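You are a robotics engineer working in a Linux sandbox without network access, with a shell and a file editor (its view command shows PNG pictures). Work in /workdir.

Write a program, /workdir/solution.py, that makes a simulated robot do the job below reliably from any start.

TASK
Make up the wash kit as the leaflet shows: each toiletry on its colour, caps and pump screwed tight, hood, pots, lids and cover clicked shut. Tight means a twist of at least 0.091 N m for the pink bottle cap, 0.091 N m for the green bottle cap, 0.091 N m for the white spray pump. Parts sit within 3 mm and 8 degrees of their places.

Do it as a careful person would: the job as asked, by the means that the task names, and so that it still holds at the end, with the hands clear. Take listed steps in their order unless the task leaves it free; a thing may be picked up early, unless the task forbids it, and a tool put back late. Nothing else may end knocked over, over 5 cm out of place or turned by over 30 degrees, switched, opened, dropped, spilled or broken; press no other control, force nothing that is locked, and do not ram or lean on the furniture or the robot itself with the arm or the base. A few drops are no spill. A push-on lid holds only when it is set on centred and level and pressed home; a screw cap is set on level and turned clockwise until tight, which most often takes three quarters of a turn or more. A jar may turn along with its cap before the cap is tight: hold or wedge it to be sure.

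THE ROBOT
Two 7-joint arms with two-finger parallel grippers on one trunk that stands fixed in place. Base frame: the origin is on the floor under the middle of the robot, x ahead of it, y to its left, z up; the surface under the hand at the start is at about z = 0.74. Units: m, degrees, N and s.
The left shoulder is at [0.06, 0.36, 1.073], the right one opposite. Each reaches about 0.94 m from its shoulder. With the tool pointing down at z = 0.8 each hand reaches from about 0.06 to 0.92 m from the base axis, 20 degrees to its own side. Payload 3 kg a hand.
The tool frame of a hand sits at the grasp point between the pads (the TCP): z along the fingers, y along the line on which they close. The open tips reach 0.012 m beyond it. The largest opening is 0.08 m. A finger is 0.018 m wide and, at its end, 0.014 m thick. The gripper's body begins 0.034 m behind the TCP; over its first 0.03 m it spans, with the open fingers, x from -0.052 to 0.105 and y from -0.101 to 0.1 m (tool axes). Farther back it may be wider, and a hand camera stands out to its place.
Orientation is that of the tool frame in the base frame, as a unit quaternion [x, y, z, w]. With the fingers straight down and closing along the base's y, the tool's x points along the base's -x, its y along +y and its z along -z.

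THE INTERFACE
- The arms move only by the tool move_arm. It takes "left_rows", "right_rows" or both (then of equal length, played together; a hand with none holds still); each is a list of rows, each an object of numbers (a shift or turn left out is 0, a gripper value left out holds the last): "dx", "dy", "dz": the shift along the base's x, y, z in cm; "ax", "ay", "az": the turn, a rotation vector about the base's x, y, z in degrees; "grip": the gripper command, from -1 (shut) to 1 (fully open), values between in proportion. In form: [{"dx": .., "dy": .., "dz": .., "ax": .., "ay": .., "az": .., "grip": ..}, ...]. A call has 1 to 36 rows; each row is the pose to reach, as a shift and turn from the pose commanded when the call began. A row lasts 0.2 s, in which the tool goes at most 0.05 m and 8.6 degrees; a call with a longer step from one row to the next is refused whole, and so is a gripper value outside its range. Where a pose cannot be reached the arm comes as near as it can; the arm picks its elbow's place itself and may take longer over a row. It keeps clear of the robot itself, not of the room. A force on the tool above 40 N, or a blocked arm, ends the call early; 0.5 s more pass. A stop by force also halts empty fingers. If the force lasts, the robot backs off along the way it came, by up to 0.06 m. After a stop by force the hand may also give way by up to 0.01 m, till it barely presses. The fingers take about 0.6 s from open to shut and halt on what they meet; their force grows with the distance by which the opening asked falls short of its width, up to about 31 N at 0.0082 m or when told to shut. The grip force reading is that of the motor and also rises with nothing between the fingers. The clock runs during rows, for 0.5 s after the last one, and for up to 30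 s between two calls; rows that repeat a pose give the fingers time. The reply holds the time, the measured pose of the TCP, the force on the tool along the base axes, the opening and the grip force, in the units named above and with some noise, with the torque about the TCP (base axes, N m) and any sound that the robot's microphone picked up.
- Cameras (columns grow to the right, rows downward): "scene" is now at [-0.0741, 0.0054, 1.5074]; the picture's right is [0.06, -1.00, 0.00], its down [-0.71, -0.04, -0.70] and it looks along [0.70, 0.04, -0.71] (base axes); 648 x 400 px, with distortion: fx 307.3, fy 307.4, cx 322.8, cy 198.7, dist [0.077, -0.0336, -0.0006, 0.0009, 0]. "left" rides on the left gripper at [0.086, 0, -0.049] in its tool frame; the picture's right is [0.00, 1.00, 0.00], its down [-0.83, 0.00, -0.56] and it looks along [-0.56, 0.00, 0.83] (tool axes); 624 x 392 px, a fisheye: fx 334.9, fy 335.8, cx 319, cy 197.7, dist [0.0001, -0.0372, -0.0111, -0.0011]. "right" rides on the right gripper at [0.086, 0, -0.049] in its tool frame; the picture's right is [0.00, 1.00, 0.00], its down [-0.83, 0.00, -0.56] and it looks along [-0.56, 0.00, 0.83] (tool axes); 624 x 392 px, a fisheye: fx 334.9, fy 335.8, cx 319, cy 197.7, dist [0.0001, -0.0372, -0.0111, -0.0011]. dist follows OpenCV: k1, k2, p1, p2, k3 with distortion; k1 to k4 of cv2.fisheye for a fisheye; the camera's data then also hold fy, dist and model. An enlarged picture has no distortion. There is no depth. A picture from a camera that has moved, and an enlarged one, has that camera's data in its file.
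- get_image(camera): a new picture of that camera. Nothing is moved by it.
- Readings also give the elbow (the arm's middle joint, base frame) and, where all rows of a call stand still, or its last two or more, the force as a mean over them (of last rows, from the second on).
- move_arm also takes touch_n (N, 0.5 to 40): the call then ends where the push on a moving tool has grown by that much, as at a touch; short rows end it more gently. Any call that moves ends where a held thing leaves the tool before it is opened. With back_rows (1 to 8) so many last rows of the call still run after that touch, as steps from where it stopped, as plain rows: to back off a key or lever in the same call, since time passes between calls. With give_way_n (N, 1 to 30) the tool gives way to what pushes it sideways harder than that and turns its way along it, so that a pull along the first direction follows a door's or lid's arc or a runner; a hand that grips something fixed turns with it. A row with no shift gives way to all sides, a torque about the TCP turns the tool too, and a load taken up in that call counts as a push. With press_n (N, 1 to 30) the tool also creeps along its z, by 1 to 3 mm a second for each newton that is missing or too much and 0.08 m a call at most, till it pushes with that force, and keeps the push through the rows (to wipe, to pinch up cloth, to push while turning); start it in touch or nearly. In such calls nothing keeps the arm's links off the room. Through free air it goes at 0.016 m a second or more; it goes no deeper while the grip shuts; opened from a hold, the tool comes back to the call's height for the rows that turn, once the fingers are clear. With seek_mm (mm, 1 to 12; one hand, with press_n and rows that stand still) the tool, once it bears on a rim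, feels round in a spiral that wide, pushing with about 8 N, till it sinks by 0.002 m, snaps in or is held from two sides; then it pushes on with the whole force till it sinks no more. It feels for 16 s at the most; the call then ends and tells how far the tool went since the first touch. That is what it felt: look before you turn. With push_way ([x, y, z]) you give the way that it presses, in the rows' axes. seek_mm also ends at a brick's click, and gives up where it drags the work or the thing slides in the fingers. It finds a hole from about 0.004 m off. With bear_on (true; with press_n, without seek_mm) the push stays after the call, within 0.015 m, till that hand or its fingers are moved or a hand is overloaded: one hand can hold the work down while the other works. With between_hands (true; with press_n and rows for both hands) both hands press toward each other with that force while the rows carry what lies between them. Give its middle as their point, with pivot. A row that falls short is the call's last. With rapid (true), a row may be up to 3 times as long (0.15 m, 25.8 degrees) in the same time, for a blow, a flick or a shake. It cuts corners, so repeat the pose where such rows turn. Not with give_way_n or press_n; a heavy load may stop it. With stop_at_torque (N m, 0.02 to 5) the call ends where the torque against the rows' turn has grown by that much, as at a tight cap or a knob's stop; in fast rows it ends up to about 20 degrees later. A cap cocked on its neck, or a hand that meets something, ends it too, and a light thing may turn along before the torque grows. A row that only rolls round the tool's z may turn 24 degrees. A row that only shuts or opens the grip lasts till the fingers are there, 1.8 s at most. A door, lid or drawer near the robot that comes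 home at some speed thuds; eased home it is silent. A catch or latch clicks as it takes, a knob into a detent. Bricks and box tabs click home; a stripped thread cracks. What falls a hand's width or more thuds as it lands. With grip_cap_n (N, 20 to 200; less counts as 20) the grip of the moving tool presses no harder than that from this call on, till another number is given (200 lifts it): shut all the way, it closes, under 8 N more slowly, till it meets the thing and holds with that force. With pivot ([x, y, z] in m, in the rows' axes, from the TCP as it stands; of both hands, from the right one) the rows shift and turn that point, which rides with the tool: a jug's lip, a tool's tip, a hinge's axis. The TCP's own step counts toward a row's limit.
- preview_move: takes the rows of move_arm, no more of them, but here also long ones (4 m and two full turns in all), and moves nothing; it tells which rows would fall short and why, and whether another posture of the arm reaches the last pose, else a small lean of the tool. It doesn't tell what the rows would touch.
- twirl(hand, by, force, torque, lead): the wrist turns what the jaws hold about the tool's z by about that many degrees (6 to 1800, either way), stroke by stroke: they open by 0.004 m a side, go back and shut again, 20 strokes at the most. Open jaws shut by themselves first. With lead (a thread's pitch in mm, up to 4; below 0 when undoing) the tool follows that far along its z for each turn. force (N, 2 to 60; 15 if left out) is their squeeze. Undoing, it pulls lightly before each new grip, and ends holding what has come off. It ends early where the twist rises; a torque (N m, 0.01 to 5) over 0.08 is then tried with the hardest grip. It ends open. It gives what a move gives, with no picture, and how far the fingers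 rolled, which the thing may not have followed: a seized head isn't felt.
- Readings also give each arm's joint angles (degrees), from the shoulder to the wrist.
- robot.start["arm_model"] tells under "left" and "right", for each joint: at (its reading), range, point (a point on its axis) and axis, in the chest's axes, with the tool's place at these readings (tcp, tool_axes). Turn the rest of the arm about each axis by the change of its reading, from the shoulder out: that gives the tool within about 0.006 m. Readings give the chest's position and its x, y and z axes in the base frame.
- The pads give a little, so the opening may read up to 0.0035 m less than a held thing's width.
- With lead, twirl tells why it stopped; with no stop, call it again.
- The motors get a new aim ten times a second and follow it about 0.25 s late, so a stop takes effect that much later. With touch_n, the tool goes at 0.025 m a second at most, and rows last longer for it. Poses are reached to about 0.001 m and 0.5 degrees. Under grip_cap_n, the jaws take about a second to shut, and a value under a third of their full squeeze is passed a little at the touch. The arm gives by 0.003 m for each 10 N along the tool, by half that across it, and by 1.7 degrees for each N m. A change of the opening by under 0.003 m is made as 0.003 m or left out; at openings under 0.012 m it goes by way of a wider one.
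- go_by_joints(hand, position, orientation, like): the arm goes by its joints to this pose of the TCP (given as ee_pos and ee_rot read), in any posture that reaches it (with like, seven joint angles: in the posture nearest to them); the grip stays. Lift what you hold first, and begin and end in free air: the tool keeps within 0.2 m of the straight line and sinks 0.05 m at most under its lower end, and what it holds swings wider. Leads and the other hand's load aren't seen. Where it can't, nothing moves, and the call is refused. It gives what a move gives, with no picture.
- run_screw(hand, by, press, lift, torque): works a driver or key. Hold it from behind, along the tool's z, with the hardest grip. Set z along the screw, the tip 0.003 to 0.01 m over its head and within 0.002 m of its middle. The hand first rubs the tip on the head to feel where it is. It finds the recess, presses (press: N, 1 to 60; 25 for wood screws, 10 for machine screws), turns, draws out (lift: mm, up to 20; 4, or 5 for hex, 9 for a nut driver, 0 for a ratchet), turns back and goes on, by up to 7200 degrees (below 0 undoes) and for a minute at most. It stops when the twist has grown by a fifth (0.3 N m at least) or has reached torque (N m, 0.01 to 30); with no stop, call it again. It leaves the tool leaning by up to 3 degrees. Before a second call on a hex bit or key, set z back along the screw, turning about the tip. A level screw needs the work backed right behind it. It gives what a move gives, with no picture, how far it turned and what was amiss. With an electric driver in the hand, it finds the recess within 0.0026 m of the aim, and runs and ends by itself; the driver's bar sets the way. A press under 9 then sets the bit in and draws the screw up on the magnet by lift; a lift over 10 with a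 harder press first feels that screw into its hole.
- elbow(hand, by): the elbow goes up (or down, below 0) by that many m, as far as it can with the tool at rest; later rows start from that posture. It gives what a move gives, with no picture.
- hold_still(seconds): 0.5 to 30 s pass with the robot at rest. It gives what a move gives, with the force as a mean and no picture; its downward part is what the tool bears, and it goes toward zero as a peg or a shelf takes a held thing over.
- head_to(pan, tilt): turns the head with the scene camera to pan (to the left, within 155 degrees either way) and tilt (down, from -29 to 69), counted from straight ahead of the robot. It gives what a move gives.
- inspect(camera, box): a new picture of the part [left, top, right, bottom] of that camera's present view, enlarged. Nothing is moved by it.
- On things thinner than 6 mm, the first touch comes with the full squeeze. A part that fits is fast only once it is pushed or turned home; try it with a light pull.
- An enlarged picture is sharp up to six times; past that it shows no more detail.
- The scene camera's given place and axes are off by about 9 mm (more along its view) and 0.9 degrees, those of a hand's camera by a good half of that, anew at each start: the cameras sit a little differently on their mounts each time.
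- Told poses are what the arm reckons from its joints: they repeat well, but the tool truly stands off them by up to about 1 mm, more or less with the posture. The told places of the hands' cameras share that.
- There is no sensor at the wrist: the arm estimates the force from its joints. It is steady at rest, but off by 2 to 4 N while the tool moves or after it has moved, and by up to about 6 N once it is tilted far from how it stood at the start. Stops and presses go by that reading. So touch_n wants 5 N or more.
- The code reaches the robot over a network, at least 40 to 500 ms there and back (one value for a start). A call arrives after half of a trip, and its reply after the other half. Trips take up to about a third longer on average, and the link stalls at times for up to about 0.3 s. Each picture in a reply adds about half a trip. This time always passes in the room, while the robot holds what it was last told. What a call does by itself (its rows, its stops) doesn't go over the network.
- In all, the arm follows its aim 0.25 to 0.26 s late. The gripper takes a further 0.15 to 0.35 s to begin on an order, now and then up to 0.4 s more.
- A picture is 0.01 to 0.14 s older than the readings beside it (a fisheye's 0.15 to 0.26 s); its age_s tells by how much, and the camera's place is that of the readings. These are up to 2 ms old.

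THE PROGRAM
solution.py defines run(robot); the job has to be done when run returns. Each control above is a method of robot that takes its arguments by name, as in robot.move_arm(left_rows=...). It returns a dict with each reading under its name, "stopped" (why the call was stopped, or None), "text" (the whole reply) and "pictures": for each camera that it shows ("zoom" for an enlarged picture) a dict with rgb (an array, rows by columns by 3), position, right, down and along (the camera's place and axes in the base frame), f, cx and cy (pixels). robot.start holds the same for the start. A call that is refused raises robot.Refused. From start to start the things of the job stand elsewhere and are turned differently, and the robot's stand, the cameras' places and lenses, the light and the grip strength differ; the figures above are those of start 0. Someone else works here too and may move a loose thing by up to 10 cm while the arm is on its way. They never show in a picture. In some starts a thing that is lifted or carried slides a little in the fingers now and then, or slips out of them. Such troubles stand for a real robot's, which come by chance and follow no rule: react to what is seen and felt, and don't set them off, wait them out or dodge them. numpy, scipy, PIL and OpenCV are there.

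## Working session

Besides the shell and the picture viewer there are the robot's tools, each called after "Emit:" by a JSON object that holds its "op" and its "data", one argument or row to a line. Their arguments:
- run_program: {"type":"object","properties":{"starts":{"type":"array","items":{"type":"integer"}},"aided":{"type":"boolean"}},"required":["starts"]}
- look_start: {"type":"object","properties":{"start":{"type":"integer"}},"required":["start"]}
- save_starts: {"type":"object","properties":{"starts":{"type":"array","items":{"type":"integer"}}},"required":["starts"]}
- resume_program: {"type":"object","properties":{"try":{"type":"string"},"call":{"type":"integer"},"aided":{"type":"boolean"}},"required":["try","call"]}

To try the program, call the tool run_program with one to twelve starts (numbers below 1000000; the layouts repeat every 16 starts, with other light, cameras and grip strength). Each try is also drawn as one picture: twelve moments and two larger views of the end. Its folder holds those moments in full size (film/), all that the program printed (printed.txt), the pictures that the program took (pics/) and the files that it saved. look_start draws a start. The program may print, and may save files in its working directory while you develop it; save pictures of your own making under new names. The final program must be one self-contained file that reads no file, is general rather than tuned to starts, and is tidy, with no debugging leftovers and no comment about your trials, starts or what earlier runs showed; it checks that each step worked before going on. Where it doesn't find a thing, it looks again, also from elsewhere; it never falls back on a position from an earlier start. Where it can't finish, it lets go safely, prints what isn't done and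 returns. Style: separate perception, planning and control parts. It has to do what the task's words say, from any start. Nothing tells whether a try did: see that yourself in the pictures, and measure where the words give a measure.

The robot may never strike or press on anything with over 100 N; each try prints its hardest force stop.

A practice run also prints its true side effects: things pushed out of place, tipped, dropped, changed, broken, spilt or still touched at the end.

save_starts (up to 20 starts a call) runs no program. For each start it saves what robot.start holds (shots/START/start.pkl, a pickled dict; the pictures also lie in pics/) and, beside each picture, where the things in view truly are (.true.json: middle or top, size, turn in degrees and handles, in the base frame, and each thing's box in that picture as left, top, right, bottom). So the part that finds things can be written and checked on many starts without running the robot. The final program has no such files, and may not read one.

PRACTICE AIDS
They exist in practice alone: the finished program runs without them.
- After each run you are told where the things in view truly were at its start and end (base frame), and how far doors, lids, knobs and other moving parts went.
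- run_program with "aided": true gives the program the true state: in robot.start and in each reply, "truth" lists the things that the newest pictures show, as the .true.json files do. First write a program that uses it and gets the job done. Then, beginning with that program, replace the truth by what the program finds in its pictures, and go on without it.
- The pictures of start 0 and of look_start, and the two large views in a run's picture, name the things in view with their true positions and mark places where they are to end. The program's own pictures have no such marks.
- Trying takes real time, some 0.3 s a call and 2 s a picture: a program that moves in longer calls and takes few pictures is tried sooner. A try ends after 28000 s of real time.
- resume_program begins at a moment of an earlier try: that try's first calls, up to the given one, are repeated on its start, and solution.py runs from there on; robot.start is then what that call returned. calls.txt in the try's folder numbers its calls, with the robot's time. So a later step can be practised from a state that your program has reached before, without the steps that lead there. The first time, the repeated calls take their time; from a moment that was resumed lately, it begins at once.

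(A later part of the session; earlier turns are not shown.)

```bash
cd /workdir; cat src/2_perception.py
```

```text
# ======================================================================================
# Perception
# ======================================================================================

TABLE_TINT = np.array([1.05, 1.0, 0.86], np.float32)
HUES = {  # hue, its tolerance, least and greatest saturation
    "pink": (340, 20, 0.22, 1.1), "soap": (0, 26, 0.10, 0.36), "green": (120, 35, 0.22, 1.1),
    "blue": (210, 22, 0.26, 1.1), "navy": (212, 26, 0.16, 1.1), "purple": (275, 30, 0.16, 1.1),
    "orange": (26, 7.5, 0.58, 1.1), "yellow": (47, 8, 0.48, 1.1),
}


def likeness(rgb, colour):
    """0 to 1: how well pixels (balanced, table brightness near 1) show a colour."""
    hsv = cv2.cvtColor(np.ascontiguousarray(rgb, np.float32), cv2.COLOR_RGB2HSV)
    hue, saturation, value = hsv[..., 0], hsv[..., 1], hsv[..., 2]
    if colour == "black":
        return ramp(value, 0.42, 0.30) * ramp(saturation * value, 0.13, 0.08)
    if colour == "white":
        return ramp(saturation, 0.155, 0.115) * ramp(value, 0.5, 0.65)
    if colour == "pale":
        return ramp(saturation, 0.3, 0.1) * ramp(value, 0.35, 0.55)
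    if colour == "paper":
        return ramp(saturation, 0.155, 0.125) * ramp(value, 0.8, 0.9)
    middle, tolerance, least, most = HUES[colour]
    like = (ramp(abs(wrap(hue - middle)), 1.2 * tolerance, 0.8 * tolerance) * ramp(value, 0.04, 0.1)
            * ramp(saturation, 0.85 * least, 1.15 * least) * ramp(saturation, most + 0.05, most - 0.05))
    return np.maximum(like, ramp(value, 0.32, 0.24) * ramp(saturation * value, 0.1, 0.06)) if colour == "navy" else like


def told_pose(picture):
    axes = np.array([picture["right"], picture["down"], picture["along"]]).T
    return make_pose(1000 * np.array(picture["position"]), Rotation.from_matrix(axes).as_matrix())


class Camera:
    """A hand's camera, with what has been learnt of its mount, lens and colour cast."""

    def __init__(self, picture, tool):
        self.lens = picture
        self.told_mount = inverse(tool) @ told_pose(picture)
        self.mount_error, self.focus, self.gain = np.eye(4), 1.0, None

    @property
    def mount(self):
        return self.told_mount @ self.mount_error

    def balance(self, rgb):
        """Learns the colour cast from a picture that is mostly table."""
        pixels = rgb.reshape(-1, 3).astype(np.float32)
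        table = pixels[(pixels.max(axis=1) < 248) & (pixels[:, 1] > 0.7 * np.median(pixels[:, 1]))
                       & (pixels[:, 2] < 0.95 * pixels[:, 1])]
        self.gain = TABLE_TINT / np.median(table / table[:, 1:2], axis=0)

    def box_round(self, tool, points):
        """The part of the fisheye picture that holds the points."""
        local = apply(inverse(tool @ self.mount), points)
        aside = np.hypot(local[:, 0], local[:, 1]) + 1e-9
        angle = np.minimum(np.arctan2(aside, local[:, 2]), 1.0)
        bent = angle * np.polyval(list(self.lens["dist"])[::-1] + [1], angle ** 2)
        pixels = local[:, :2] * (self.lens["f"] * bent / aside)[:, None] + (self.lens["cx"], self.lens["cy"])
        size = np.array(self.lens["rgb"].shape[1::-1])
        low = np.clip(pixels.min(axis=0), 0, size - 60)
        high = np.clip(np.maximum(pixels.max(axis=0), low + 60), 0, size)
        return [int(v) for v in (*low, *high)]


class View:
    """An enlarged picture, which has no distortion."""

    def __init__(self, picture, camera):
        if camera.gain is None:
            camera.balance(picture["rgb"])
        self.picture, self.camera, self.told = picture, camera, told_pose(picture)
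        image = cv2.GaussianBlur(picture["rgb"].astype(np.float32), (0, 0), 0.8) * camera.gain
        self.image = image / np.percentile(image[::4, ::4, 1], 80)
        self.size = np.array(image.shape[1::-1])
        self.centre = np.array([picture["cx"], picture["cy"]])

    @property
    def pose(self):
        return self.told @ self.camera.mount_error

    @property
    def focal(self):
        return self.picture["f"] * self.camera.focus

    def project(self, points):
        local = apply(inverse(self.pose), points)
        return self.centre + self.focal * local[..., :2] / np.maximum(local[..., 2:], 5)

    def depth(self, points):
        return apply(inverse(self.pose), points)[..., 2]

    def scale(self, point):
        """Pixels for each mm at a point."""
        return self.focal / max(self.depth(point), 5)

    def on_level(self, pixel, z):
        eye = self.pose
        ray = eye[:3, :3] @ np.r_[(np.asarray(pixel) - self.centre) / self.focal, 1]
        return eye[:3, 3] + ray * (z - eye[2, 3]) / min(ray[2], -0.05)

    def holds(self, pixels, margin=0):
        return ((pixels >= margin) & (pixels < self.size - margin)).all(axis=-1)

    def sample(self, pixels):
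        pixels = pixels.astype(np.float32)
        return cv2.remap(self.image, pixels[..., 0], pixels[..., 1], cv2.INTER_LINEAR, borderMode=cv2.BORDER_REPLICATE)

    def hidden(self, points, clutter):
        """Which of the points lie behind a cloud of other points."""
        if clutter is None or not len(points):
            return np.zeros(len(points), bool)
        cell = 2.5 * self.scale(points.mean(axis=0))
        nearest = np.full((self.size / cell).astype(int) + 1, 1e4, np.float32)
        pixels, depth = self.project(clutter), self.depth(clutter)
        seen = self.holds(pixels) & (depth > 20)
        np.minimum.at(nearest, tuple((pixels[seen] / cell).astype(int).T), depth[seen])
        nearest = cv2.morphologyEx(nearest, cv2.MORPH_OPEN, np.ones((3, 3)))
        index = (np.clip(self.project(points), 0, self.size - 1) / cell).astype(int)
        return nearest[tuple(index.T)] < self.depth(points) - 4


@dataclass
class Edges:
    """Points on a shape's outline (in its own frame), and where a picture shows them."""
    points: np.ndarray
    normals: np.ndarray
    pixels: np.ndarray
    strength: np.ndarray
    hollow: np.ndarray

    def misfit(self, view, pose):
        """How far, in mm, each point lies outside its edge in the picture."""
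        places = apply(pose, self.points)
        return ((view.project(places) - self.pixels) * self.normals).sum(axis=1) * view.depth(places) / view.focal


@dataclass
class Sighting:
    """support: the share of the expected edges that show; detail: the share that are the rims of hollows and show."""
    pose: np.ndarray
    support: float
    edges: Edges = None
    detail: float = 0.0

    @property
    def merit(self):
        return self.support + 0.5 * self.detail


def outline(view, shape, pose, clutter=None):
    """The points of a shape at which a picture should show edges, their outward normals, and what lies inside."""
    loops = []
    for k, piece in enumerate(shape.pieces + shape.frames):
        corners = piece.reshape(-1, 3)
        hull = cv2.convexHull(view.project(apply(pose, corners)).astype(np.float32), returnPoints=False)
        loops.append((corners[hull[:, 0]], shape.colour if k < len(shape.pieces) else "hollow"))
    hulls = [view.project(apply(pose, loop)).astype(np.float32) for loop, _ in loops[:len(shape.pieces)]]
    points, normals, kinds = [], [], []
    for k, (loop, kind) in enumerate(loops + shape.rims):
        length = np.linalg.norm(loop - np.roll(loop, 1, axis=0), axis=1).sum()
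        local = resample(loop, np.clip(shape.radius / 18, length / 100, length / 16))
        pixels = view.project(apply(pose, local))
        way, area = np.roll(pixels, -1, axis=0) - np.roll(pixels, 1, axis=0), cv2.contourArea(pixels.astype(np.float32), True)
        way *= np.sign(area) / (np.linalg.norm(way, axis=1)[:, None] + 1e-9)
        keep = view.holds(pixels, 4) & (k < len(loops) or area < -0.03 * cv2.arcLength(pixels.astype(np.float32), True) ** 2)
        for m, hull in enumerate(hulls if k < len(loops) else []):
            if m != k:
                keep &= [cv2.pointPolygonTest(hull, tuple(pixel), True) < -1 for pixel in pixels]
        points.append(local[keep])
        normals.append(way[keep, ::-1] * (1, -1))
        kinds += [kind] * keep.sum()
    points, normals, kinds = np.vstack(points), np.vstack(normals), np.array(kinds)
    seen = ~view.hidden(apply(pose, points), clutter)
    return points[seen], normals[seen], kinds[seen]


def edge_scores(view, pixels, normals, kinds, steps):
    """For steps along each normal: how much the picture there looks like the edge that is expected."""
    strips = view.sample(pixels[:, None] + steps[None, :, None] * normals[:, None])
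    slope = gaussian_filter1d(strips, 2, axis=1, order=1) / (uniform_filter1d(strips.max(axis=2), 9, axis=1) + 0.15)[..., None]
    scores = np.linalg.norm(slope, axis=2)
    for kind in set(kinds):
        rows = kinds == kind
        if kind == "hollow":
            scores[rows] *= slope[rows].sum(axis=2) > 0
        else:
            like = uniform_filter1d(likeness(strips[rows], "pale" if kind == "white" else kind), 5, axis=1)
            scores[rows] *= np.roll(like, 6, axis=1) * (1 - 0.7 * np.roll(like, -6, axis=1))
    scores[:, :6] = scores[:, -6:] = 0
    return np.sqrt(scores / (scores + 0.04))


def match_edges(view, shape, pose, span, clutter=None, vote=False):
    """Finds the shape's edges within span mm; with vote, round the common shift that suits most of them."""
    points, normals, kinds = outline(view, shape, pose, clutter)
    if len(points) < 12:
        return None
    pixels = view.project(apply(pose, points))
    reach = max(span * view.scale(apply(pose, shape.middle)), 2.0)
    steps = np.arange(-np.ceil(1.5 * reach) - 4, np.ceil(1.5 * reach) + 4.1, 0.5)
    scores = edge_scores(view, pixels, normals, kinds, steps)
    rows, expected = np.arange(len(points)), np.zeros(len(points))
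    if vote:
        grid = np.linspace(-reach, reach, 21)
        shifts = np.array(list(itertools.product(grid, grid)))
        broad = maximum_filter1d(scores, int(reach / 3) | 1, axis=1)
        columns = np.rint(2 * (shifts @ normals.T - steps[0])).astype(int)
        votes = (broad[rows, columns] ** 2).sum(axis=1) * (1 - 0.05 * (shifts ** 2).sum(axis=1) / reach ** 2)
        expected, reach = normals @ shifts[votes.argmax()], max(reach / 3, 2.0)
    best = (scores * np.exp(-0.5 * ((steps - expected[:, None]) / reach) ** 4)).argmax(axis=1)
    return Edges(points, normals, pixels + steps[best, None] * normals, ramp(scores[rows, best], 0.15, 0.45), kinds == "hollow")


def fit_shape(views, shape, guess, sigma, span, clutter=None, about=None):
    """Refines a pose on the edges in pictures. sigma tells how far it may shift and turn, in the frame given by about."""
    middle = apply(guess, shape.middle)
    about = guess @ upright(*shape.middle) if about is None else about
    sigma = np.array(sigma, float)
    change = np.zeros(6)

    def moved(vector):
        return about @ twist(vector) @ inverse(about) @ guess

    def misfit_at(vector):
        return np.concatenate([edges.misfit(view, moved(vector)) for view, edges in matches])

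    fine = max(0.25, *(1.0 / view.scale(middle) for view in views))
    for k, width in enumerate((span, max(span / 3, 3 * fine), 3 * fine, 2 * fine)):
        matches = [(view, edges) for view in views if (edges := match_edges(view, shape, moved(change), width, clutter, vote=k == 0))]
        if not matches:
            return Sighting(guess, 0.0)
        strength = np.concatenate([edges.strength for _, edges in matches])
        for softness in (1.0, 0.5, 0.3, 0.3):
            misfit = misfit_at(change)
            slopes = np.stack([(misfit_at(change + 0.01 * e) - misfit) / 0.01 for e in np.eye(6)], axis=1)
            weights = strength / (1 + (misfit / (softness * width)) ** 2) ** 2 * 12 * len(matches) / len(misfit) / (0.4 * fine) ** 2
            normal = slopes.T @ (slopes * weights[:, None]) + np.diag(sigma ** -2)
            change -= np.linalg.solve(normal, slopes.T @ (weights * misfit) + change / sigma ** 2)
    shown = strength * (abs(misfit_at(change)) < 1.6 * fine)
    hollow = np.concatenate([edges.hollow for _, edges in matches])
    return Sighting(moved(change), float(shown.mean()), matches[0][1], float(np.mean(shown * hollow)))


def standing(shape, shift=10.0, height=0.3):
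    """The sigma of a thing that stands on a known level. A divider may lean in its slot."""
    return shift, shift, height, 3.0 if shape in DIVIDERS else 0.05, 0.05, 10.0 if shape.period else 0.01


def silhouette(view, shape, pose, shrink):
    """A template that rewards the shape's colour inside its outline and punishes it round about."""
    hulls = [cv2.convexHull(view.project(apply(pose, piece.reshape(-1, 3))).astype(np.float32))[:, 0] * shrink
             for piece in shape.pieces]
    corner = np.floor(np.vstack(hulls).min(axis=0)) - 5
    inside = np.zeros((np.vstack(hulls).max(axis=0) - corner + 6).astype(int)[::-1], np.uint8)
    for hull in hulls:
        cv2.fillConvexPoly(inside, np.rint(16 * (hull - corner)).astype(np.int32), 1, shift=4)
    border = cv2.dilate(inside, np.ones((9, 9))) - cv2.dilate(inside, np.ones((3, 3)))
    return (inside / inside.sum() - border / border.sum()).astype(np.float32), corner


def rough_places(view, shape, level, yaws, rest=np.eye(4)):
    """Poses, best first, at which a shape that stands, or lies as rest tells, covers a patch of its colour."""
    mask = likeness(view.image, shape.colour)
    _, _, stats, centres = cv2.connectedComponentsWithStats((mask > 0.5).astype(np.uint8))
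    found = []
    for (left, top, width, height, area), centre in zip(stats[1:], centres[1:]):
        middle = view.on_level(centre, level + apply(rest, shape.middle)[2])
        extent = shape.radius * view.scale(middle)
        if area < max(12, 0.03 * extent ** 2) or view.depth(middle) > 900:
            continue
        shrink = min(1.0, max(24 / extent, 1.0 / view.scale(middle)))
        small = cv2.resize(mask, None, fx=shrink, fy=shrink, interpolation=cv2.INTER_AREA)
        options = []
        for yaw in yaws:
            pose = upright(*middle[:2], level, yaw) @ rest
            for _ in range(2):
                template, corner = silhouette(view, shape, pose, shrink)
                rim = np.array(template.shape[::-1])
                if rim.max() > 700:
                    break
                padded = cv2.copyMakeBorder(small, rim[1], rim[1], rim[0], rim[0], cv2.BORDER_CONSTANT)
                low = (np.array([left, top]) * shrink).astype(int)
                high = (np.array([left + width, top + height]) * shrink).astype(int) + 2 * rim
                response = cv2.matchTemplate(padded[low[1]:high[1], low[0]:high[0]], template, cv2.TM_CCORR)
                _, score, _, at = cv2.minMaxLoc(response)
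                anchor = apply(pose, shape.middle)
                place = view.on_level(view.project(anchor) + (low + at - rim - corner) / shrink, anchor[2])
                pose = upright(*(place - anchor)[:2]) @ pose
                if np.linalg.norm(place - anchor) < 0.3 * shape.radius:
                    options.append((score, pose))
                    break
        found += sorted(options, key=lambda option: -option[0])[:1]
    return [pose for score, pose in sorted(found, key=lambda option: -option[0]) if score > 0.3]


def detect(view, shape, level, clutter=None, most=4):
    """Sightings of a standing shape anywhere in a picture, best first."""
    yaws = np.arange(0, shape.period, 270 / shape.radius) - 90 - shape.period / 2 if shape.period else [-90]
    sightings = []
    for pose in rough_places(view, shape, level, yaws)[:most]:
        if view.holds(view.project(apply(pose, shape.corners))).mean() > 0.7:
            sightings.append(fit_shape([view], shape, pose, standing(shape), 4, clutter))
    return sorted(sightings, key=lambda sighting: -sighting.support)


def candidates(views, shape, level):
    """Distinct poses on the table, best first, at which any of the views shows a standing shape."""
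    places = []
    for sighting in sorted((s for view in views for s in detect(view, shape, level)), key=lambda s: -s.support):
        if sighting.support > 0.5 and 480 < sighting.pose[0, 3] < 1020 and all(distance(sighting.pose, p) > 5 for p in places):
            places.append(righted(sighting.pose))
    return places


def board_candidates(views, slots, level, yaws=()):
    """Poses of a board at which one of the parts in its slots is where a view shows such a part."""
    seen = {SHAPES[name]: level + slot[2, 3] for name, slot in slots.items()}
    seen = {shape: candidates(views, shape, height)[:5] for shape, height in seen.items()}
    pairs = [(slot, pose, SHAPES[name].period) for name, slot in slots.items() for pose in seen[SHAPES[name]]]
    boards = []
    for slot, pose, period in pairs:
        turns = [yaw_of(pose), yaw_of(pose) + period] if period else [
            bearing_of(other - pose) - bearing_of(other_slot - slot) for other_slot, other, _ in pairs
            if other_slot is not slot and abs(offset(other, pose) - offset(other_slot, slot)) < 5] + list(yaws)
        for board in (upright(*pose[:3, 3], yaw) @ inverse(slot) for yaw in turns):
            if all(distance(board, known) > 5 or abs(wrap(yaw_of(board) - yaw_of(known))) > 5 for known in boards):
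                boards.append(board)
    return boards


def detect_case(view, level, slack=0.3, filled=()):
    """The case, found by the pattern of its coloured dots, or of the parts in the cells that are filled."""
    dots = {}
    for colour in CELLS:
        _, _, stats, centres = cv2.connectedComponentsWithStats((likeness(view.image, colour) > 0.5).astype(np.uint8))
        places = [view.on_level(centre, level + FLOOR) for centre in centres[1:]]
        dots[colour] = [place[:2] for place, area in zip(places, stats[1:, 4]) if 200 < area / view.scale(place) ** 2 < 1200]
        if colour in filled:
            dots[colour] = [sighting.pose[:2, 3] for sighting in detect(view, SHAPES[IN_CELLS[colour]], level + FLOOR, most=2)]
    best, best_score = None, 2.7 if filled else 3.0
    for first, second in itertools.combinations(CELLS, 2):
        for a, b in itertools.product(dots[first], dots[second]):
            u, v = b - a, np.subtract(CELLS[second], CELLS[first])
            yaw = np.degrees(np.arctan2(u[1], u[0]) - np.arctan2(v[1], v[0]))
            pose = upright(*(a + b) / 2, level, yaw) @ upright(*-np.add(CELLS[first], CELLS[second]) / 2)
            score = sum(max([ramp(np.linalg.norm(apply(pose, (*cell, 0))[:2] - dot), 15, 3) for dot in dots[colour]] + [0])
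                        for colour, cell in CELLS.items())
            if score > best_score:
                best, best_score = pose, score
    if best is None:
        return None
    walls = apply(best, CASE.points)
    sigma = (10, 10, slack, 0.1 * slack, 0.1 * slack, 5)
    rough = fit_shape([view], CASE, best, sigma, 8, walls)
    return fit_shape([view], CASE, rough.pose, sigma, 2, apply(rough.pose, CASE.points))


def calibrate(camera, sightings, level, slack):
    """Adjusts a camera's mount and focus so that its views of the case agree. Returns the case's pose and the rest error."""
    first = sightings[0][1].pose

    def misfits(values):
        camera.mount_error, camera.focus = twist(values[:6]), 1 + values[6] / 100
        case = upright(values[7], values[8], level + slack * values[9], values[10])
        return np.concatenate([s.edges.misfit(view, case) * s.edges.strength for view, s in sightings] + [values[[6, 9]]])

    values = np.r_[np.zeros(7), first[:2, 3], 0, yaw_of(first)]
    for softness in (3.0, 0.5, 0.2):
        values = least_squares(misfits, values, loss="soft_l1", f_scale=softness).x
    error = float(np.median(abs(misfits(values))))
    return upright(values[7], values[8], level + slack * values[9], values[10]), error


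def showing(views, shape, pose, clutter, share=0.75):
    """The views that have most of a shape in plain sight."""
    corners = apply(pose, shape.corners)
    return [view for view in views if (view.holds(view.project(corners)) & ~view.hidden(corners, clutter)).mean() > share]


def confirm(views, shape, pose, clutter):
    """A pose as all the views that show it agree on it, and how well they bear it out."""
    sightings = [fit_shape([view], shape, pose, standing(shape, 2), 3, clutter) for view in showing(views, shape, pose, clutter)]
    if not sightings:
        return Sighting(pose, 0.0)
    best, count = max(sightings, key=lambda sighting: sighting.support), len(sightings)
    return Sighting(best.pose, (sum(s.support for s in sightings) + 0.3) / (count + 0.5), detail=sum(s.detail for s in sightings) / count)


def by_notches(views, shape, pose):
    """A divider's pose, turned over if its notches show on the other edge."""
    def contrast(way):
        patch = np.array(list(itertools.product((-1.5, 0, 1.5), (-1, 1), (-3, 0, 3))))
        notches = apply(way, np.array(NOTCHES[shape])[:, None] + patch)
        plate = apply(way, np.array(NOTCHES[shape])[:, None] + patch + (9, 0, 0))
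        return sum(abs(view.sample(view.project(notches)) - view.sample(view.project(plate))).mean() for view in views)

    return max(pose, pose @ make_pose(2 * shape.middle, turn("x", 180)), key=contrast)


def detect_fallen(views, shape, level, clutter, guesses):
    """Sightings, each in two views or more, of a shape that may lie in any way and on anything."""
    def fit(among, pose, span):
        own_axis = 8.0 if shape.period else 0.01
        return fit_shape(among, whole, pose, (12, 12, 12, 10, 10, own_axis), span, clutter)

    whole, seeds = uncovered(shape), []
    for view, tilt in itertools.product(views, (0, *FALLS[shape].tilts)):
        yaws = np.arange(0, 360 if tilt % 180 else shape.period or 1, 400 / whole.radius)
        for pose in rough_places(view, whole, level, yaws, resting(whole, turn("x", tilt)))[:3]:
            flip = upright(*apply(pose, whole.middle), 180) @ upright(*-apply(pose, whole.middle))
            seeds += [fit([view], way, 4) for way in (pose, flip @ pose)[:1 + bool(tilt % 180)]]
    sightings = []
    for pose in guesses + [seed.pose for seed in sorted(seeds, key=lambda seed: -seed.merit)[:14] if seed.support > 0.45]:
        among = showing(views, whole, pose, clutter, 0.55)
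        if len(among) > 1:
            sighting = fit(among, fit(among, pose, 8).pose, 2)
            if shape in DIVIDERS and tilt_of(sighting.pose) > 25:
                sighting.pose = by_notches(among, shape, sighting.pose)
            sightings.append(replace(sighting, support=(len(among) * sighting.support + 0.3) / (len(among) + 0.5)))
    return [s for s in sightings if -3 < apply(s.pose, shape.points)[:, 2].min() - level < 100]


def leaflet_points(views, level):
    """Points on the leaflet, which leans back behind the work: a large patch of paper white with a straight foot."""
    feet = {}
    for view in views:
        _, labels, stats, _ = cv2.connectedComponentsWithStats((likeness(view.image, "paper")[::4, ::4] > 0.5).astype(np.uint8))
        for label in np.flatnonzero(stats[1:, 4] > 250) + 1:
            places = np.array([view.on_level(4 * pixel[::-1], level) for pixel in np.argwhere(labels == label)])
            if places[:, 0].min() > 800:
                for x, y, _ in places:
                    feet[round(y / 10)] = min(feet.get(round(y / 10), x), x)
    feet = np.array([(x, 10 * k, level) for k, x in feet.items() if x < 1080]).reshape(-1, 3)
    lines = [abs(feet[:, 0] - x - slope * feet[:, 1]) < 6 for x in range(850, 1080, 2) for slope in np.arange(-0.4, 0.4, 0.02)]
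    return (feet[max(lines, key=np.sum), None] + np.linspace(0, 1, 25)[:, None] * LEAFLET_SLOPE).reshape(-1, 3)


def label_yaw(view, pose, clutter):
    """The yaw of a bottle, from the edges of its label; None if neither shows."""
    angles = np.arange(0, 360, 2.0)
    around = np.c_[np.cos(np.radians(angles)), np.sin(np.radians(angles)), 0 * angles]
    foot = pose[:3, 3]
    points = foot + 20 * around[None] + np.arange(26, 50, 2)[:, None, None] * (0, 0, 1)
    toward = view.pose[:3, 3] - foot
    facing = around[:, :2] @ toward[:2] / np.linalg.norm(toward[:2]) > 0.4
    free = facing & ~view.hidden(points.reshape(-1, 3), clutter).reshape(points.shape[:2]) & view.holds(view.project(points))
    saturation = cv2.cvtColor(view.sample(view.project(points)), cv2.COLOR_RGB2HSV)[..., 1]
    seen = free.sum(axis=0) >= 4
    white = ramp((ramp(saturation, 0.3, 0.2) * free).sum(axis=0) / np.maximum(free.sum(axis=0), 1), 0.15, 0.45)
    if not 4 < white[seen].sum() < seen.sum() - 3:
        return None
    errors = [abs((abs(wrap(angles - centre)) < 52) - white)[seen].sum() for centre in np.arange(360)]
    return wrap(np.argmin(gaussian_filter1d(errors, 1.5, mode="wrap")) + 90.0)
```

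```bash
cd /workdir; sed -n 1,330p src/3_planning.py
```

```text
# ======================================================================================
# Planning
# ======================================================================================

DOWN = np.diag([-1.0, 1.0, -1.0])
TIP, FINGER_HALF = 13.0, 9.0
CAMERA_PLACE, CAMERA_SLANT = np.array([86.0, 0.0, -49.0]), 34.06
CLEAR_HEIGHT, SINKING = NOMINAL_TABLE + 240, 55.0
UPPER_ARM, FOREARM, WRIST_OFFSET, HAND_LENGTH = 326.6, 392.8, 88.0, 207.0
BODY = np.array([  # boxes in the tool's frame, for y > 0: x from, to; y from, to; z from, to
    (-19, 19, -102, 102, -48, -34), (-24, 24, -102, 102, -66, -48), (-32, 32, -102, 102, -126, -66),
    (-53, -24, -21, 21, -77, -39), (72, 110, -15, 15, -86, -46), (24, 91, -7, 7, -104, -68),
    (-48, 48, -48, 48, -280, -100)], float)
FINGER = np.array([(-9, 9, 0, 14, -7, 8), (-10.5, 10.5, 0, 20, -16, -7), (-10.5, 10.5, 0, 26.5, -35, -16)], float)
BODY_POINTS = surface([block(z0, z1, (x1 - x0) / 2, y1, ((x0 + x1) / 2, 0)) for x0, x1, _, y1, z0, z1 in BODY], 10)


def attitude(heading, pitch=0.0):
    """The tool's axes. At heading 0 the camera is on the robot's side; pitch turns the fingers away from it."""
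    return turn("ZY", (heading, -pitch)) @ DOWN


def heading_of(tool):
    return yaw_of(tool[:3, :3] @ DOWN)


def hand_boxes(opening):
    return np.vstack([BODY, FINGER + np.array([0, 0, 1, 1, 0, 0]) * opening / 2])


def finger_points(opening, step=1.5):
    boxes = FINGER + np.array([0, 0, 1, 1, 0, 0]) * opening / 2
    points = surface([block(z0, z1 + (TIP - z1) * (z1 > 0), x1, (y1 - y0) / 2, (0, (y0 + y1) / 2)) for _, x1, y0, y1, z0, z1 in boxes], step)
    return np.vstack([points, points * (1, -1, 1)])


def box_gaps(points, boxes):
    """The distance of each point to the nearest box; below 0 inside one."""
    gaps = np.maximum(boxes[:, 0::2] - points[:, None], points[:, None] - boxes[:, 1::2])
    return (np.linalg.norm(np.maximum(gaps, 0), axis=2) + np.minimum(gaps.max(axis=2), 0)).min(axis=1)


class Reach:
    """What an arm can do, with its elbow up."""

    def __init__(self, sign):
        self.sign, self.shoulder = sign, np.array([60.0, 360.0 * sign, 1073.0])

    def bearing(self, place):
        return np.degrees(np.arctan2(*(place - self.shoulder)[1::-1]))

    def posture(self, tool):
        """How far the wrist is from the shoulder, its roll from mid-range, and its bend."""
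        axis = tool[:3, 2]
        hinge = tool[:3, 3] - HAND_LENGTH * axis - self.shoulder
        across = np.r_[hinge[:2], 0] / np.linalg.norm(hinge[:2])
        for _ in range(5):
            wrist = hinge - WRIST_OFFSET * across
            span, level = np.linalg.norm(wrist), np.linalg.norm(wrist[:2])
            corner = np.arccos(min(1.0, (span ** 2 + FOREARM ** 2 - UPPER_ARM ** 2) / (2 * span * FOREARM)))
            slope = np.arctan2(wrist[2], level) - corner - np.radians(12)
            forearm = np.r_[np.cos(slope) * wrist[:2] / level, np.sin(slope)]
            aside = forearm - (forearm @ axis) * axis
            across = across + 2 * aside / np.linalg.norm(aside)
            across = across - (across @ axis) * axis
            across /= np.linalg.norm(across)
        roll = np.degrees(np.arctan2(across @ tool[:3, 1], -across @ tool[:3, 0]))
        return span, wrap(roll - 45 * self.sign), np.degrees(np.arcsin(np.linalg.norm(aside)))

    def cost(self, tool):
        span, roll, bend = self.posture(tool)
        if span > 714 or abs(roll) > 150 or bend < 9:
            return np.inf
        return 3 * ramp(span, 680, 714) ** 2 + 3 * ramp(abs(roll), 100, 150) ** 2 + 3 * ramp(bend, 25, 9) ** 2

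    def unwound(self, tool):
        """The tool's heading, counted the way that the wrist turns to get there, and its lean about x and y."""
        near = self.bearing(tool[:3, 3]) - self.posture(tool)[1] - 45 * self.sign
        lean = np.array([tool[1, 2], -tool[0, 2]]) / np.sinc(np.arccos(min(1, -tool[2, 2])) / np.pi)
        return np.r_[near + wrap(heading_of(tool) - near), np.degrees(lean)]

    def between(self, start, end, fractions):
        first, last = self.unwound(start), self.unwound(end)
        steps = [(start[:3, 3] + f * (end - start)[:3, 3], first + f * (last - first)) for f in fractions]
        return [twist((*place, *lean, 0)) @ make_pose(rotation=attitude(heading)) for place, (heading, *lean) in steps]

    def sweep(self, start, end):
        """The length of a move, and the angle that it turns."""
        turned = self.unwound(end) - self.unwound(start)
        return distance(start, end), abs(turned[0]) + np.linalg.norm(turned[1:])

    def paced(self, line, speed):
        """Poses, one for each row, that go along a line of poses, ease in and out, and sink slowly where they may meet something."""
        def duration(start, end):
            length, angle = self.sweep(start, end)
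            sunk = min(start[2, 3], CLEAR_HEIGHT) - min(end[2, 3], CLEAR_HEIGHT)
            return max(length / speed * 5, sunk / SINKING * 5, angle / 7.5) + 1e-6

        rows = np.cumsum([0, *map(duration, line, line[1:])])
        count = int(np.ceil(rows[-1] + 1.05)) if rows[-1] > 0.002 else 0
        pace = np.minimum(np.minimum(np.arange(1, count + 1), np.arange(count, 0, -1)), 2.0)
        at = np.interp(np.cumsum(pace) / max(pace.sum(), 1) * rows[-1], rows, np.arange(len(line)))
        return [self.between(line[k], line[k + 1], [f - k])[0] for k, f in zip(np.minimum(at, len(line) - 2).astype(int), at)]


class Obstacles:
    """Points on things, and the table."""

    def __init__(self, points, table):
        self.points, self.table = points, table

    def near(self, place, radius):
        return Obstacles(self.points[np.linalg.norm(self.points[:, :2] - place[:2], axis=1) < radius], self.table)

    def gap(self, frame, boxes, enough=30.0):
        """How far boxes in a frame (mirrored in its y) are from the nearest thing."""
        up = frame[2, :3] * (1, -np.sign(frame[2, 1]), 1)
        lowest = frame[2, 3] + np.minimum(boxes[:, 0::2] * up, boxes[:, 1::2] * up).sum(axis=1).min()
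        local = apply(inverse(frame), self.points[self.points[:, 2] > lowest - enough])
        local[:, 1] = abs(local[:, 1])
        local = local[((local > boxes[:, 0::2].min(axis=0) - enough) & (local < boxes[:, 1::2].max(axis=0) + enough)).all(axis=1)]
        return min(box_gaps(local, boxes).min(initial=enough), lowest - self.table)

    def hand_gap(self, tool, opening, lifts=(0,), enough=8.0):
        """The least room round the hand as it comes straight down to a pose."""
        boxes, least = hand_boxes(opening), enough
        for lift in lifts:
            least = min(least, self.gap(raised(tool, lift), boxes, enough))
            if least < 0:
                break
        return least

    def relief(self, margin):
        """A function that tells how high things stand within a margin of places, (x, y)."""
        def cells(places):
            return tuple(np.clip((places[..., k] - low) / 4, 0, 399).astype(int) for k, low in enumerate((0, -800)))

        heights = np.full((400, 400), self.table, np.float32)
        np.maximum.at(heights, cells(self.points), self.points[:, 2])
        heights = cv2.dilate(heights, cv2.getStructuringElement(cv2.MORPH_ELLIPSE, (margin // 2 + 1,) * 2))
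        return lambda places: heights[cells(places)]

    def shade(self, eye, points):
        """The share of the points that cannot be seen from a place."""
        rays = points - eye
        lengths = np.linalg.norm(rays, axis=1)
        along = (self.points - eye) @ (rays / lengths[:, None]).T
        aside = ((self.points - eye) ** 2).sum(axis=1)[:, None] - along ** 2
        return ((aside < 9) & (along > 0) & (along < lengths - 5)).any(axis=0).mean()


def cheapest(options, cost, most=1):
    """The best of (least cost, option) pairs by a further cost, which is worked out only where it can matter."""
    best = []
    for least, option in sorted(options, key=lambda pair: pair[0]):
        if least == np.inf or len(best) >= most and least >= best[most - 1][0]:
            break
        best = sorted(best + [(least + cost(option), option)], key=lambda pair: pair[0])
    return [pair for pair in best[:most] if pair[0] < np.inf]


def room_cost(gap, wanted=6.0, least=0.5):
    return 12 * ramp(gap, wanted, 0) ** 2 if gap >= least else np.inf


def viewpoint(target, heading, slant, span):
    """The tool's pose at which its camera looks at a point, slant degrees off the vertical."""
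    axes = attitude(heading, slant - CAMERA_SLANT)
    along = np.array([-np.sin(np.radians(CAMERA_SLANT)), 0, np.cos(np.radians(CAMERA_SLANT))])
    return make_pose(target - axes @ (span * along + CAMERA_PLACE), axes)


def plan_look(reach, obstacles, points, heading, slant, span, screens=None, wanted=None):
    """A free pose, near the one asked for, that faces the points and sees the wanted ones past the screens."""
    target, wanted = (points.min(axis=0) + points.max(axis=0)) / 2, points if wanted is None else wanted
    obstacles, screens = obstacles.near(target, span + 250), (screens or obstacles).near(target, span)
    options = []
    for swing, lean, farther in itertools.product(range(-180, 180, 20), (0, -12, 10, 22), (0, 35, 80)):
        tool = viewpoint(target, heading + swing, slant + lean, span + farther)
        options.append((abs(swing) / 40 + abs(lean) / 12 + farther / 50 + reach.cost(tool), tool))

    def cost(tool):
        return (room_cost(obstacles.hand_gap(tool, 80, enough=18), 18, 10)
                + 8 * screens.shade(apply(tool, CAMERA_PLACE), wanted[::max(1, len(wanted) // 16)]))

    best = cheapest(options, cost)
    if not best:
        raise Trouble("there is no place to look from")
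    return best[0][1]


def plan_way(reach, obstacles, start, end, opening, margin=12.0):
    """Up, across and down with an empty hand. One that goes far stays above anything that may stand on the table."""
    def clear(tool):
        return obstacles.hand_gap(tool, opening, enough=margin) >= margin

    length, angle = reach.sweep(start, end)
    if offset(start, end) > 150:
        obstacles = Obstacles(obstacles.points, obstacles.table + TUBE.height)
    fractions = np.linspace(0, 1, int(max(length / 20, angle / 10)) + 2)
    low = min(start[2, 3], end[2, 3])
    for height in np.arange(low, low + 330, 10):
        corners = [raised(pose, max(height - pose[2, 3], 0)) for pose in (start, end)]
        if all(map(clear, corners)) and all(map(clear, reach.between(*corners, fractions))):
            return corners + [end]
    raise Trouble("there is no free way")


SWERVES = [np.zeros(2)] + [far * turn("z", angle)[:2, 0] for far in (110, 230) for angle in range(0, 360, 45)]


def plan_carry(reach, obstacles, start, end, opening, load):
    """Up, along a curve and down with a load, given as points in the tool's frame. The curve keeps it low
    and over the bare table as far as it can."""
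    def profile(places):
        steps = np.linalg.norm(np.gradient(places, axis=0), axis=1)
        needed = (near(places[:, None] + swept[..., :2]) + 14 - swept[..., 2]).max(axis=1)
        needed[[0, -1]] = np.maximum(needed[[0, -1]] + (6, 0), (start[2, 3], end[2, 3]))
        heights = (needed - 1.5 * abs(steps.cumsum() - steps.cumsum()[:, None])).max(axis=1)
        lengths = np.maximum(np.hypot(steps, np.gradient(heights)), 3 * angle / len(places))
        lengths[[0, -1]] += 0.4 * (heights[[0, -1]] - (start[2, 3], end[2, 3]))
        risks = (0.25 + ramp(heights + underside[:, 2] - obstacles.table, 10, 80) + 3 * ramp(places[:, 0], 570, 520)
                 + 1.2 * (around(places + underside[:, :2]) > obstacles.table + 5))
        return lengths @ risks if steps.max() < 16 else np.inf, np.c_[places, heights]

    def tools(line):
        return [make_pose(place, axes) for place, axes in zip(line, rotations)]

    length, angle = reach.sweep(start, end)
    along = np.linspace(0, 1, int(min(8 + length / 5 + angle / 5, 90)))[:, None]
    rotations = np.array([tool[:3, :3] for tool in reach.between(start, end, along[:, 0])])
    swept = np.vstack([BODY_POINTS, finger_points(opening, 7), load[::4]]).astype(np.float32) @ rotations.transpose(0, 2, 1).astype(np.float32)
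    underside = np.c_[rotations[:, :2] @ load.mean(axis=0), (rotations[:, 2] @ load.T).min(axis=1)]
    near, around = obstacles.relief(20), obstacles.relief(36)
    straight = start[:2, 3] + along * (end - start)[:2, 3]
    curves = [straight + 3 * along * (1 - along) * ((1 - along) * first + along * last) for first in SWERVES for last in SWERVES]
    _, line = cheapest([profile(curve.astype(np.float32)) for curve in curves],
                       lambda line: 10 * np.minimum([reach.cost(tool) for tool in tools(line)[::4]], 50).sum())[0]
    return tools(line)[0], tools(line), end


@dataclass
class Hold:
    """A way to take a thing. spots: where the fingertips come down to, in its own frame; turns: headings
    of the hand in that frame; drop: how far above its seat it has to be let go for the fingers to fit."""
    width: float
    spots: tuple
    turns: tuple = (0,)
    pitches: tuple = (0,)
    drop: float = 0.0
    play: float = 14.0
    squeeze: float = 5.5
    release: float = 7.0
    risk: float = 0.0


ANY_TURN = tuple(range(0, 360, 15))
LEANS = (0, 15, -15, 25, -25, 35, -35, 45, -45)
WALL_HOLDS = [Hold(3, ((0, -53.5, 16), (-54, -53.5, 16), (54, -53.5, 16)), (0, 180), (0, 15, -15), play=16),
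              Hold(3, ((-80.5, -27, 16), (80.5, -27, 16), (-80.5, 27, 16), (80.5, 27, 16)), (90, 270), (0, 15, -15), play=16)]
RACK_HOLDS = [Hold(4, ((0, 0, 8),), (0, 180), (0, 15, -15))]
HOLDS = {
    **{SHAPES[f"{colour} bottle"]: [Hold(20, ((0, 0, 63.5),), ANY_TURN, (0, 15, -15, 25, -25))] for colour in ("pink", "green", "blue")},
    **{SHAPES[f"{colour} cap"]: [Hold(27.4, ((0, 0, 6),), squeeze=10)] for colour in ("pink", "green")},
    SHAPES["hood"]: [Hold(23.6, ((0, 0, 7),))],
    SHAPES["orange pot"]: [Hold(43, ((0, 0, 15),), pitches=LEANS, drop=6, squeeze=4)],
    SHAPES["purple pot"]: [Hold(43, ((0, 0, 9),), pitches=LEANS, squeeze=4)],
    SHAPES["pot lid"]: [Hold(43.4, ((0, 0, 2.5),), pitches=LEANS)],
    NOZZLE: [Hold(20, ((0, 0, 7),)), Hold(20, ((0, 0, 6.5),), pitches=LEANS[1:7], risk=5)],
    PUMP: [Hold(27.4, ((0, 0, 56),), squeeze=10)],
    HOLDER: [Hold(40.6, ((0, 0, 10),), pitches=LEANS, drop=11)],
    SOAP: [Hold(32.8, ((0, 0, 12.5),), pitches=LEANS, drop=6.5)]
    + [Hold(32.8, ((-side * back, 0, z),), pitches=(side * lean,), drop=19 - z)
       for side in (1, -1) for lean, back, z in ((15, 16, 9), (25, 16, 7), (35, 14, 7))],
    SOAP_LID: [Hold(45.5, ((-side * back, 0, 7.3),), pitches=(side * 15, side * 22), drop=5, squeeze=3, release=0, risk=1.5 * (back - 19))
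               for side in (1, -1) for back in (19, 20.5, 22, 23.5, 25)],
    TUBE: [Hold(2.5, ((0, 0, 83),), (0, 180), (0, 15, -15), play=20)],
    COVER: [Hold(14.5, ((0, 0, 100.5),), play=20, squeeze=10), Hold(58, ((0, 0, 100.5),), (90,), LEANS[1:], squeeze=10)],
    LONG_DIVIDER: [Hold(4, ((0, 0, 8), (14, 0, 8), (-14, 0, 8)), pitches=(0, 15, -15))],
    SHORT_DIVIDER: [Hold(4, ((-15, 0, 8), (15, 0, 8), (-30, 0, 8), (30, 0, 8)), pitches=(0, 15, -15))],
}
TABLE_HOLDS = {  # what may stand far off can also be taken across its corners
    SOAP: [Hold(32.8, ((0, 0, 8),), pitches=LEANS)],
    SOAP_LID: [Hold(46.2, ((0, 0, 6),), pitches=LEANS), Hold(57, ((0, 0, 6),), (45,), LEANS, risk=3)],
    COVER: HOLDS[COVER] + [Hold(59, ((0, 0, 100.5),), (77, 90, 103), LEANS + (55, -55), squeeze=10, risk=3)],
}
APPROACH = (0, 12, 25, 40, 60, 85)
PAD_SPOTS = ((0, 3), (0, 8), (5, 8), (-5, 8))  # x and z in the tool's frame
MEETING = (620, 0, 920)  # where one hand passes a thing to the other
ROOM_FOR_SOAP_LID = upright(-3.2, 3.2)  # the pots wait there, off the middle of their cell


@dataclass
class Transfer:
    """grasp: the tool in the thing's frame; spins: the turns about its axis that are applied at its source and goal."""
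    hold: Hold
    grasp: np.ndarray
    spins: tuple


def table_holds(shape):
    """The holds by which a thing is moved about on the open table."""
    return TABLE_HOLDS.get(shape) or [replace(hold, drop=0, pitches=LEANS) for hold in HOLDS[shape]]


def fingertips_at(point, heading, pitch):
    """The tool's pose at which the lowest edge of the fingers is at a point."""
    axes = attitude(heading, pitch)
    corner = axes @ (FINGER_HALF * np.sign(pitch), 0, TIP)
    contact = axes @ (0.7 * FINGER_HALF * np.clip(pitch / 25, -1, 1), 0, TIP)
    return make_pose(point - np.r_[contact[:2], corner[2]], axes)


def best_spin(reach, obstacles, pose, period, grasp, opening, like=None):
    """Of the turns that leave a thing looking the same, the one at which a grasp is easiest, after its cost.
    like: a pose of the tool from which it should not have to turn far."""
    def tool(spin):
        return pose @ upright(yaw=spin) @ grasp

    def turning(spin):
        return abs(wrap(heading_of(tool(spin)) - reach.bearing(pose[:3, 3]))) / 200 if like is None else reach.sweep(like, tool(spin))[1] / 90

    options = [(reach.cost(tool(spin)) + turning(spin), spin) for spin in range(0, 360, period or 15)]
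    best = cheapest(options, lambda spin: room_cost(obstacles.hand_gap(tool(spin), opening, APPROACH)))
    return best[0] if best else (np.inf, 0)


def plan_transfers(reach, obstacles, source, goal, period, holds, most):
    """Ways to take a thing from one pose to another, each after its cost, best first."""
    options = [(abs(pitch) / 15 + hold.drop / 5 + hold.risk + k / 2, Transfer(hold, fingertips_at(np.array(spot), heading, pitch), ()))
```

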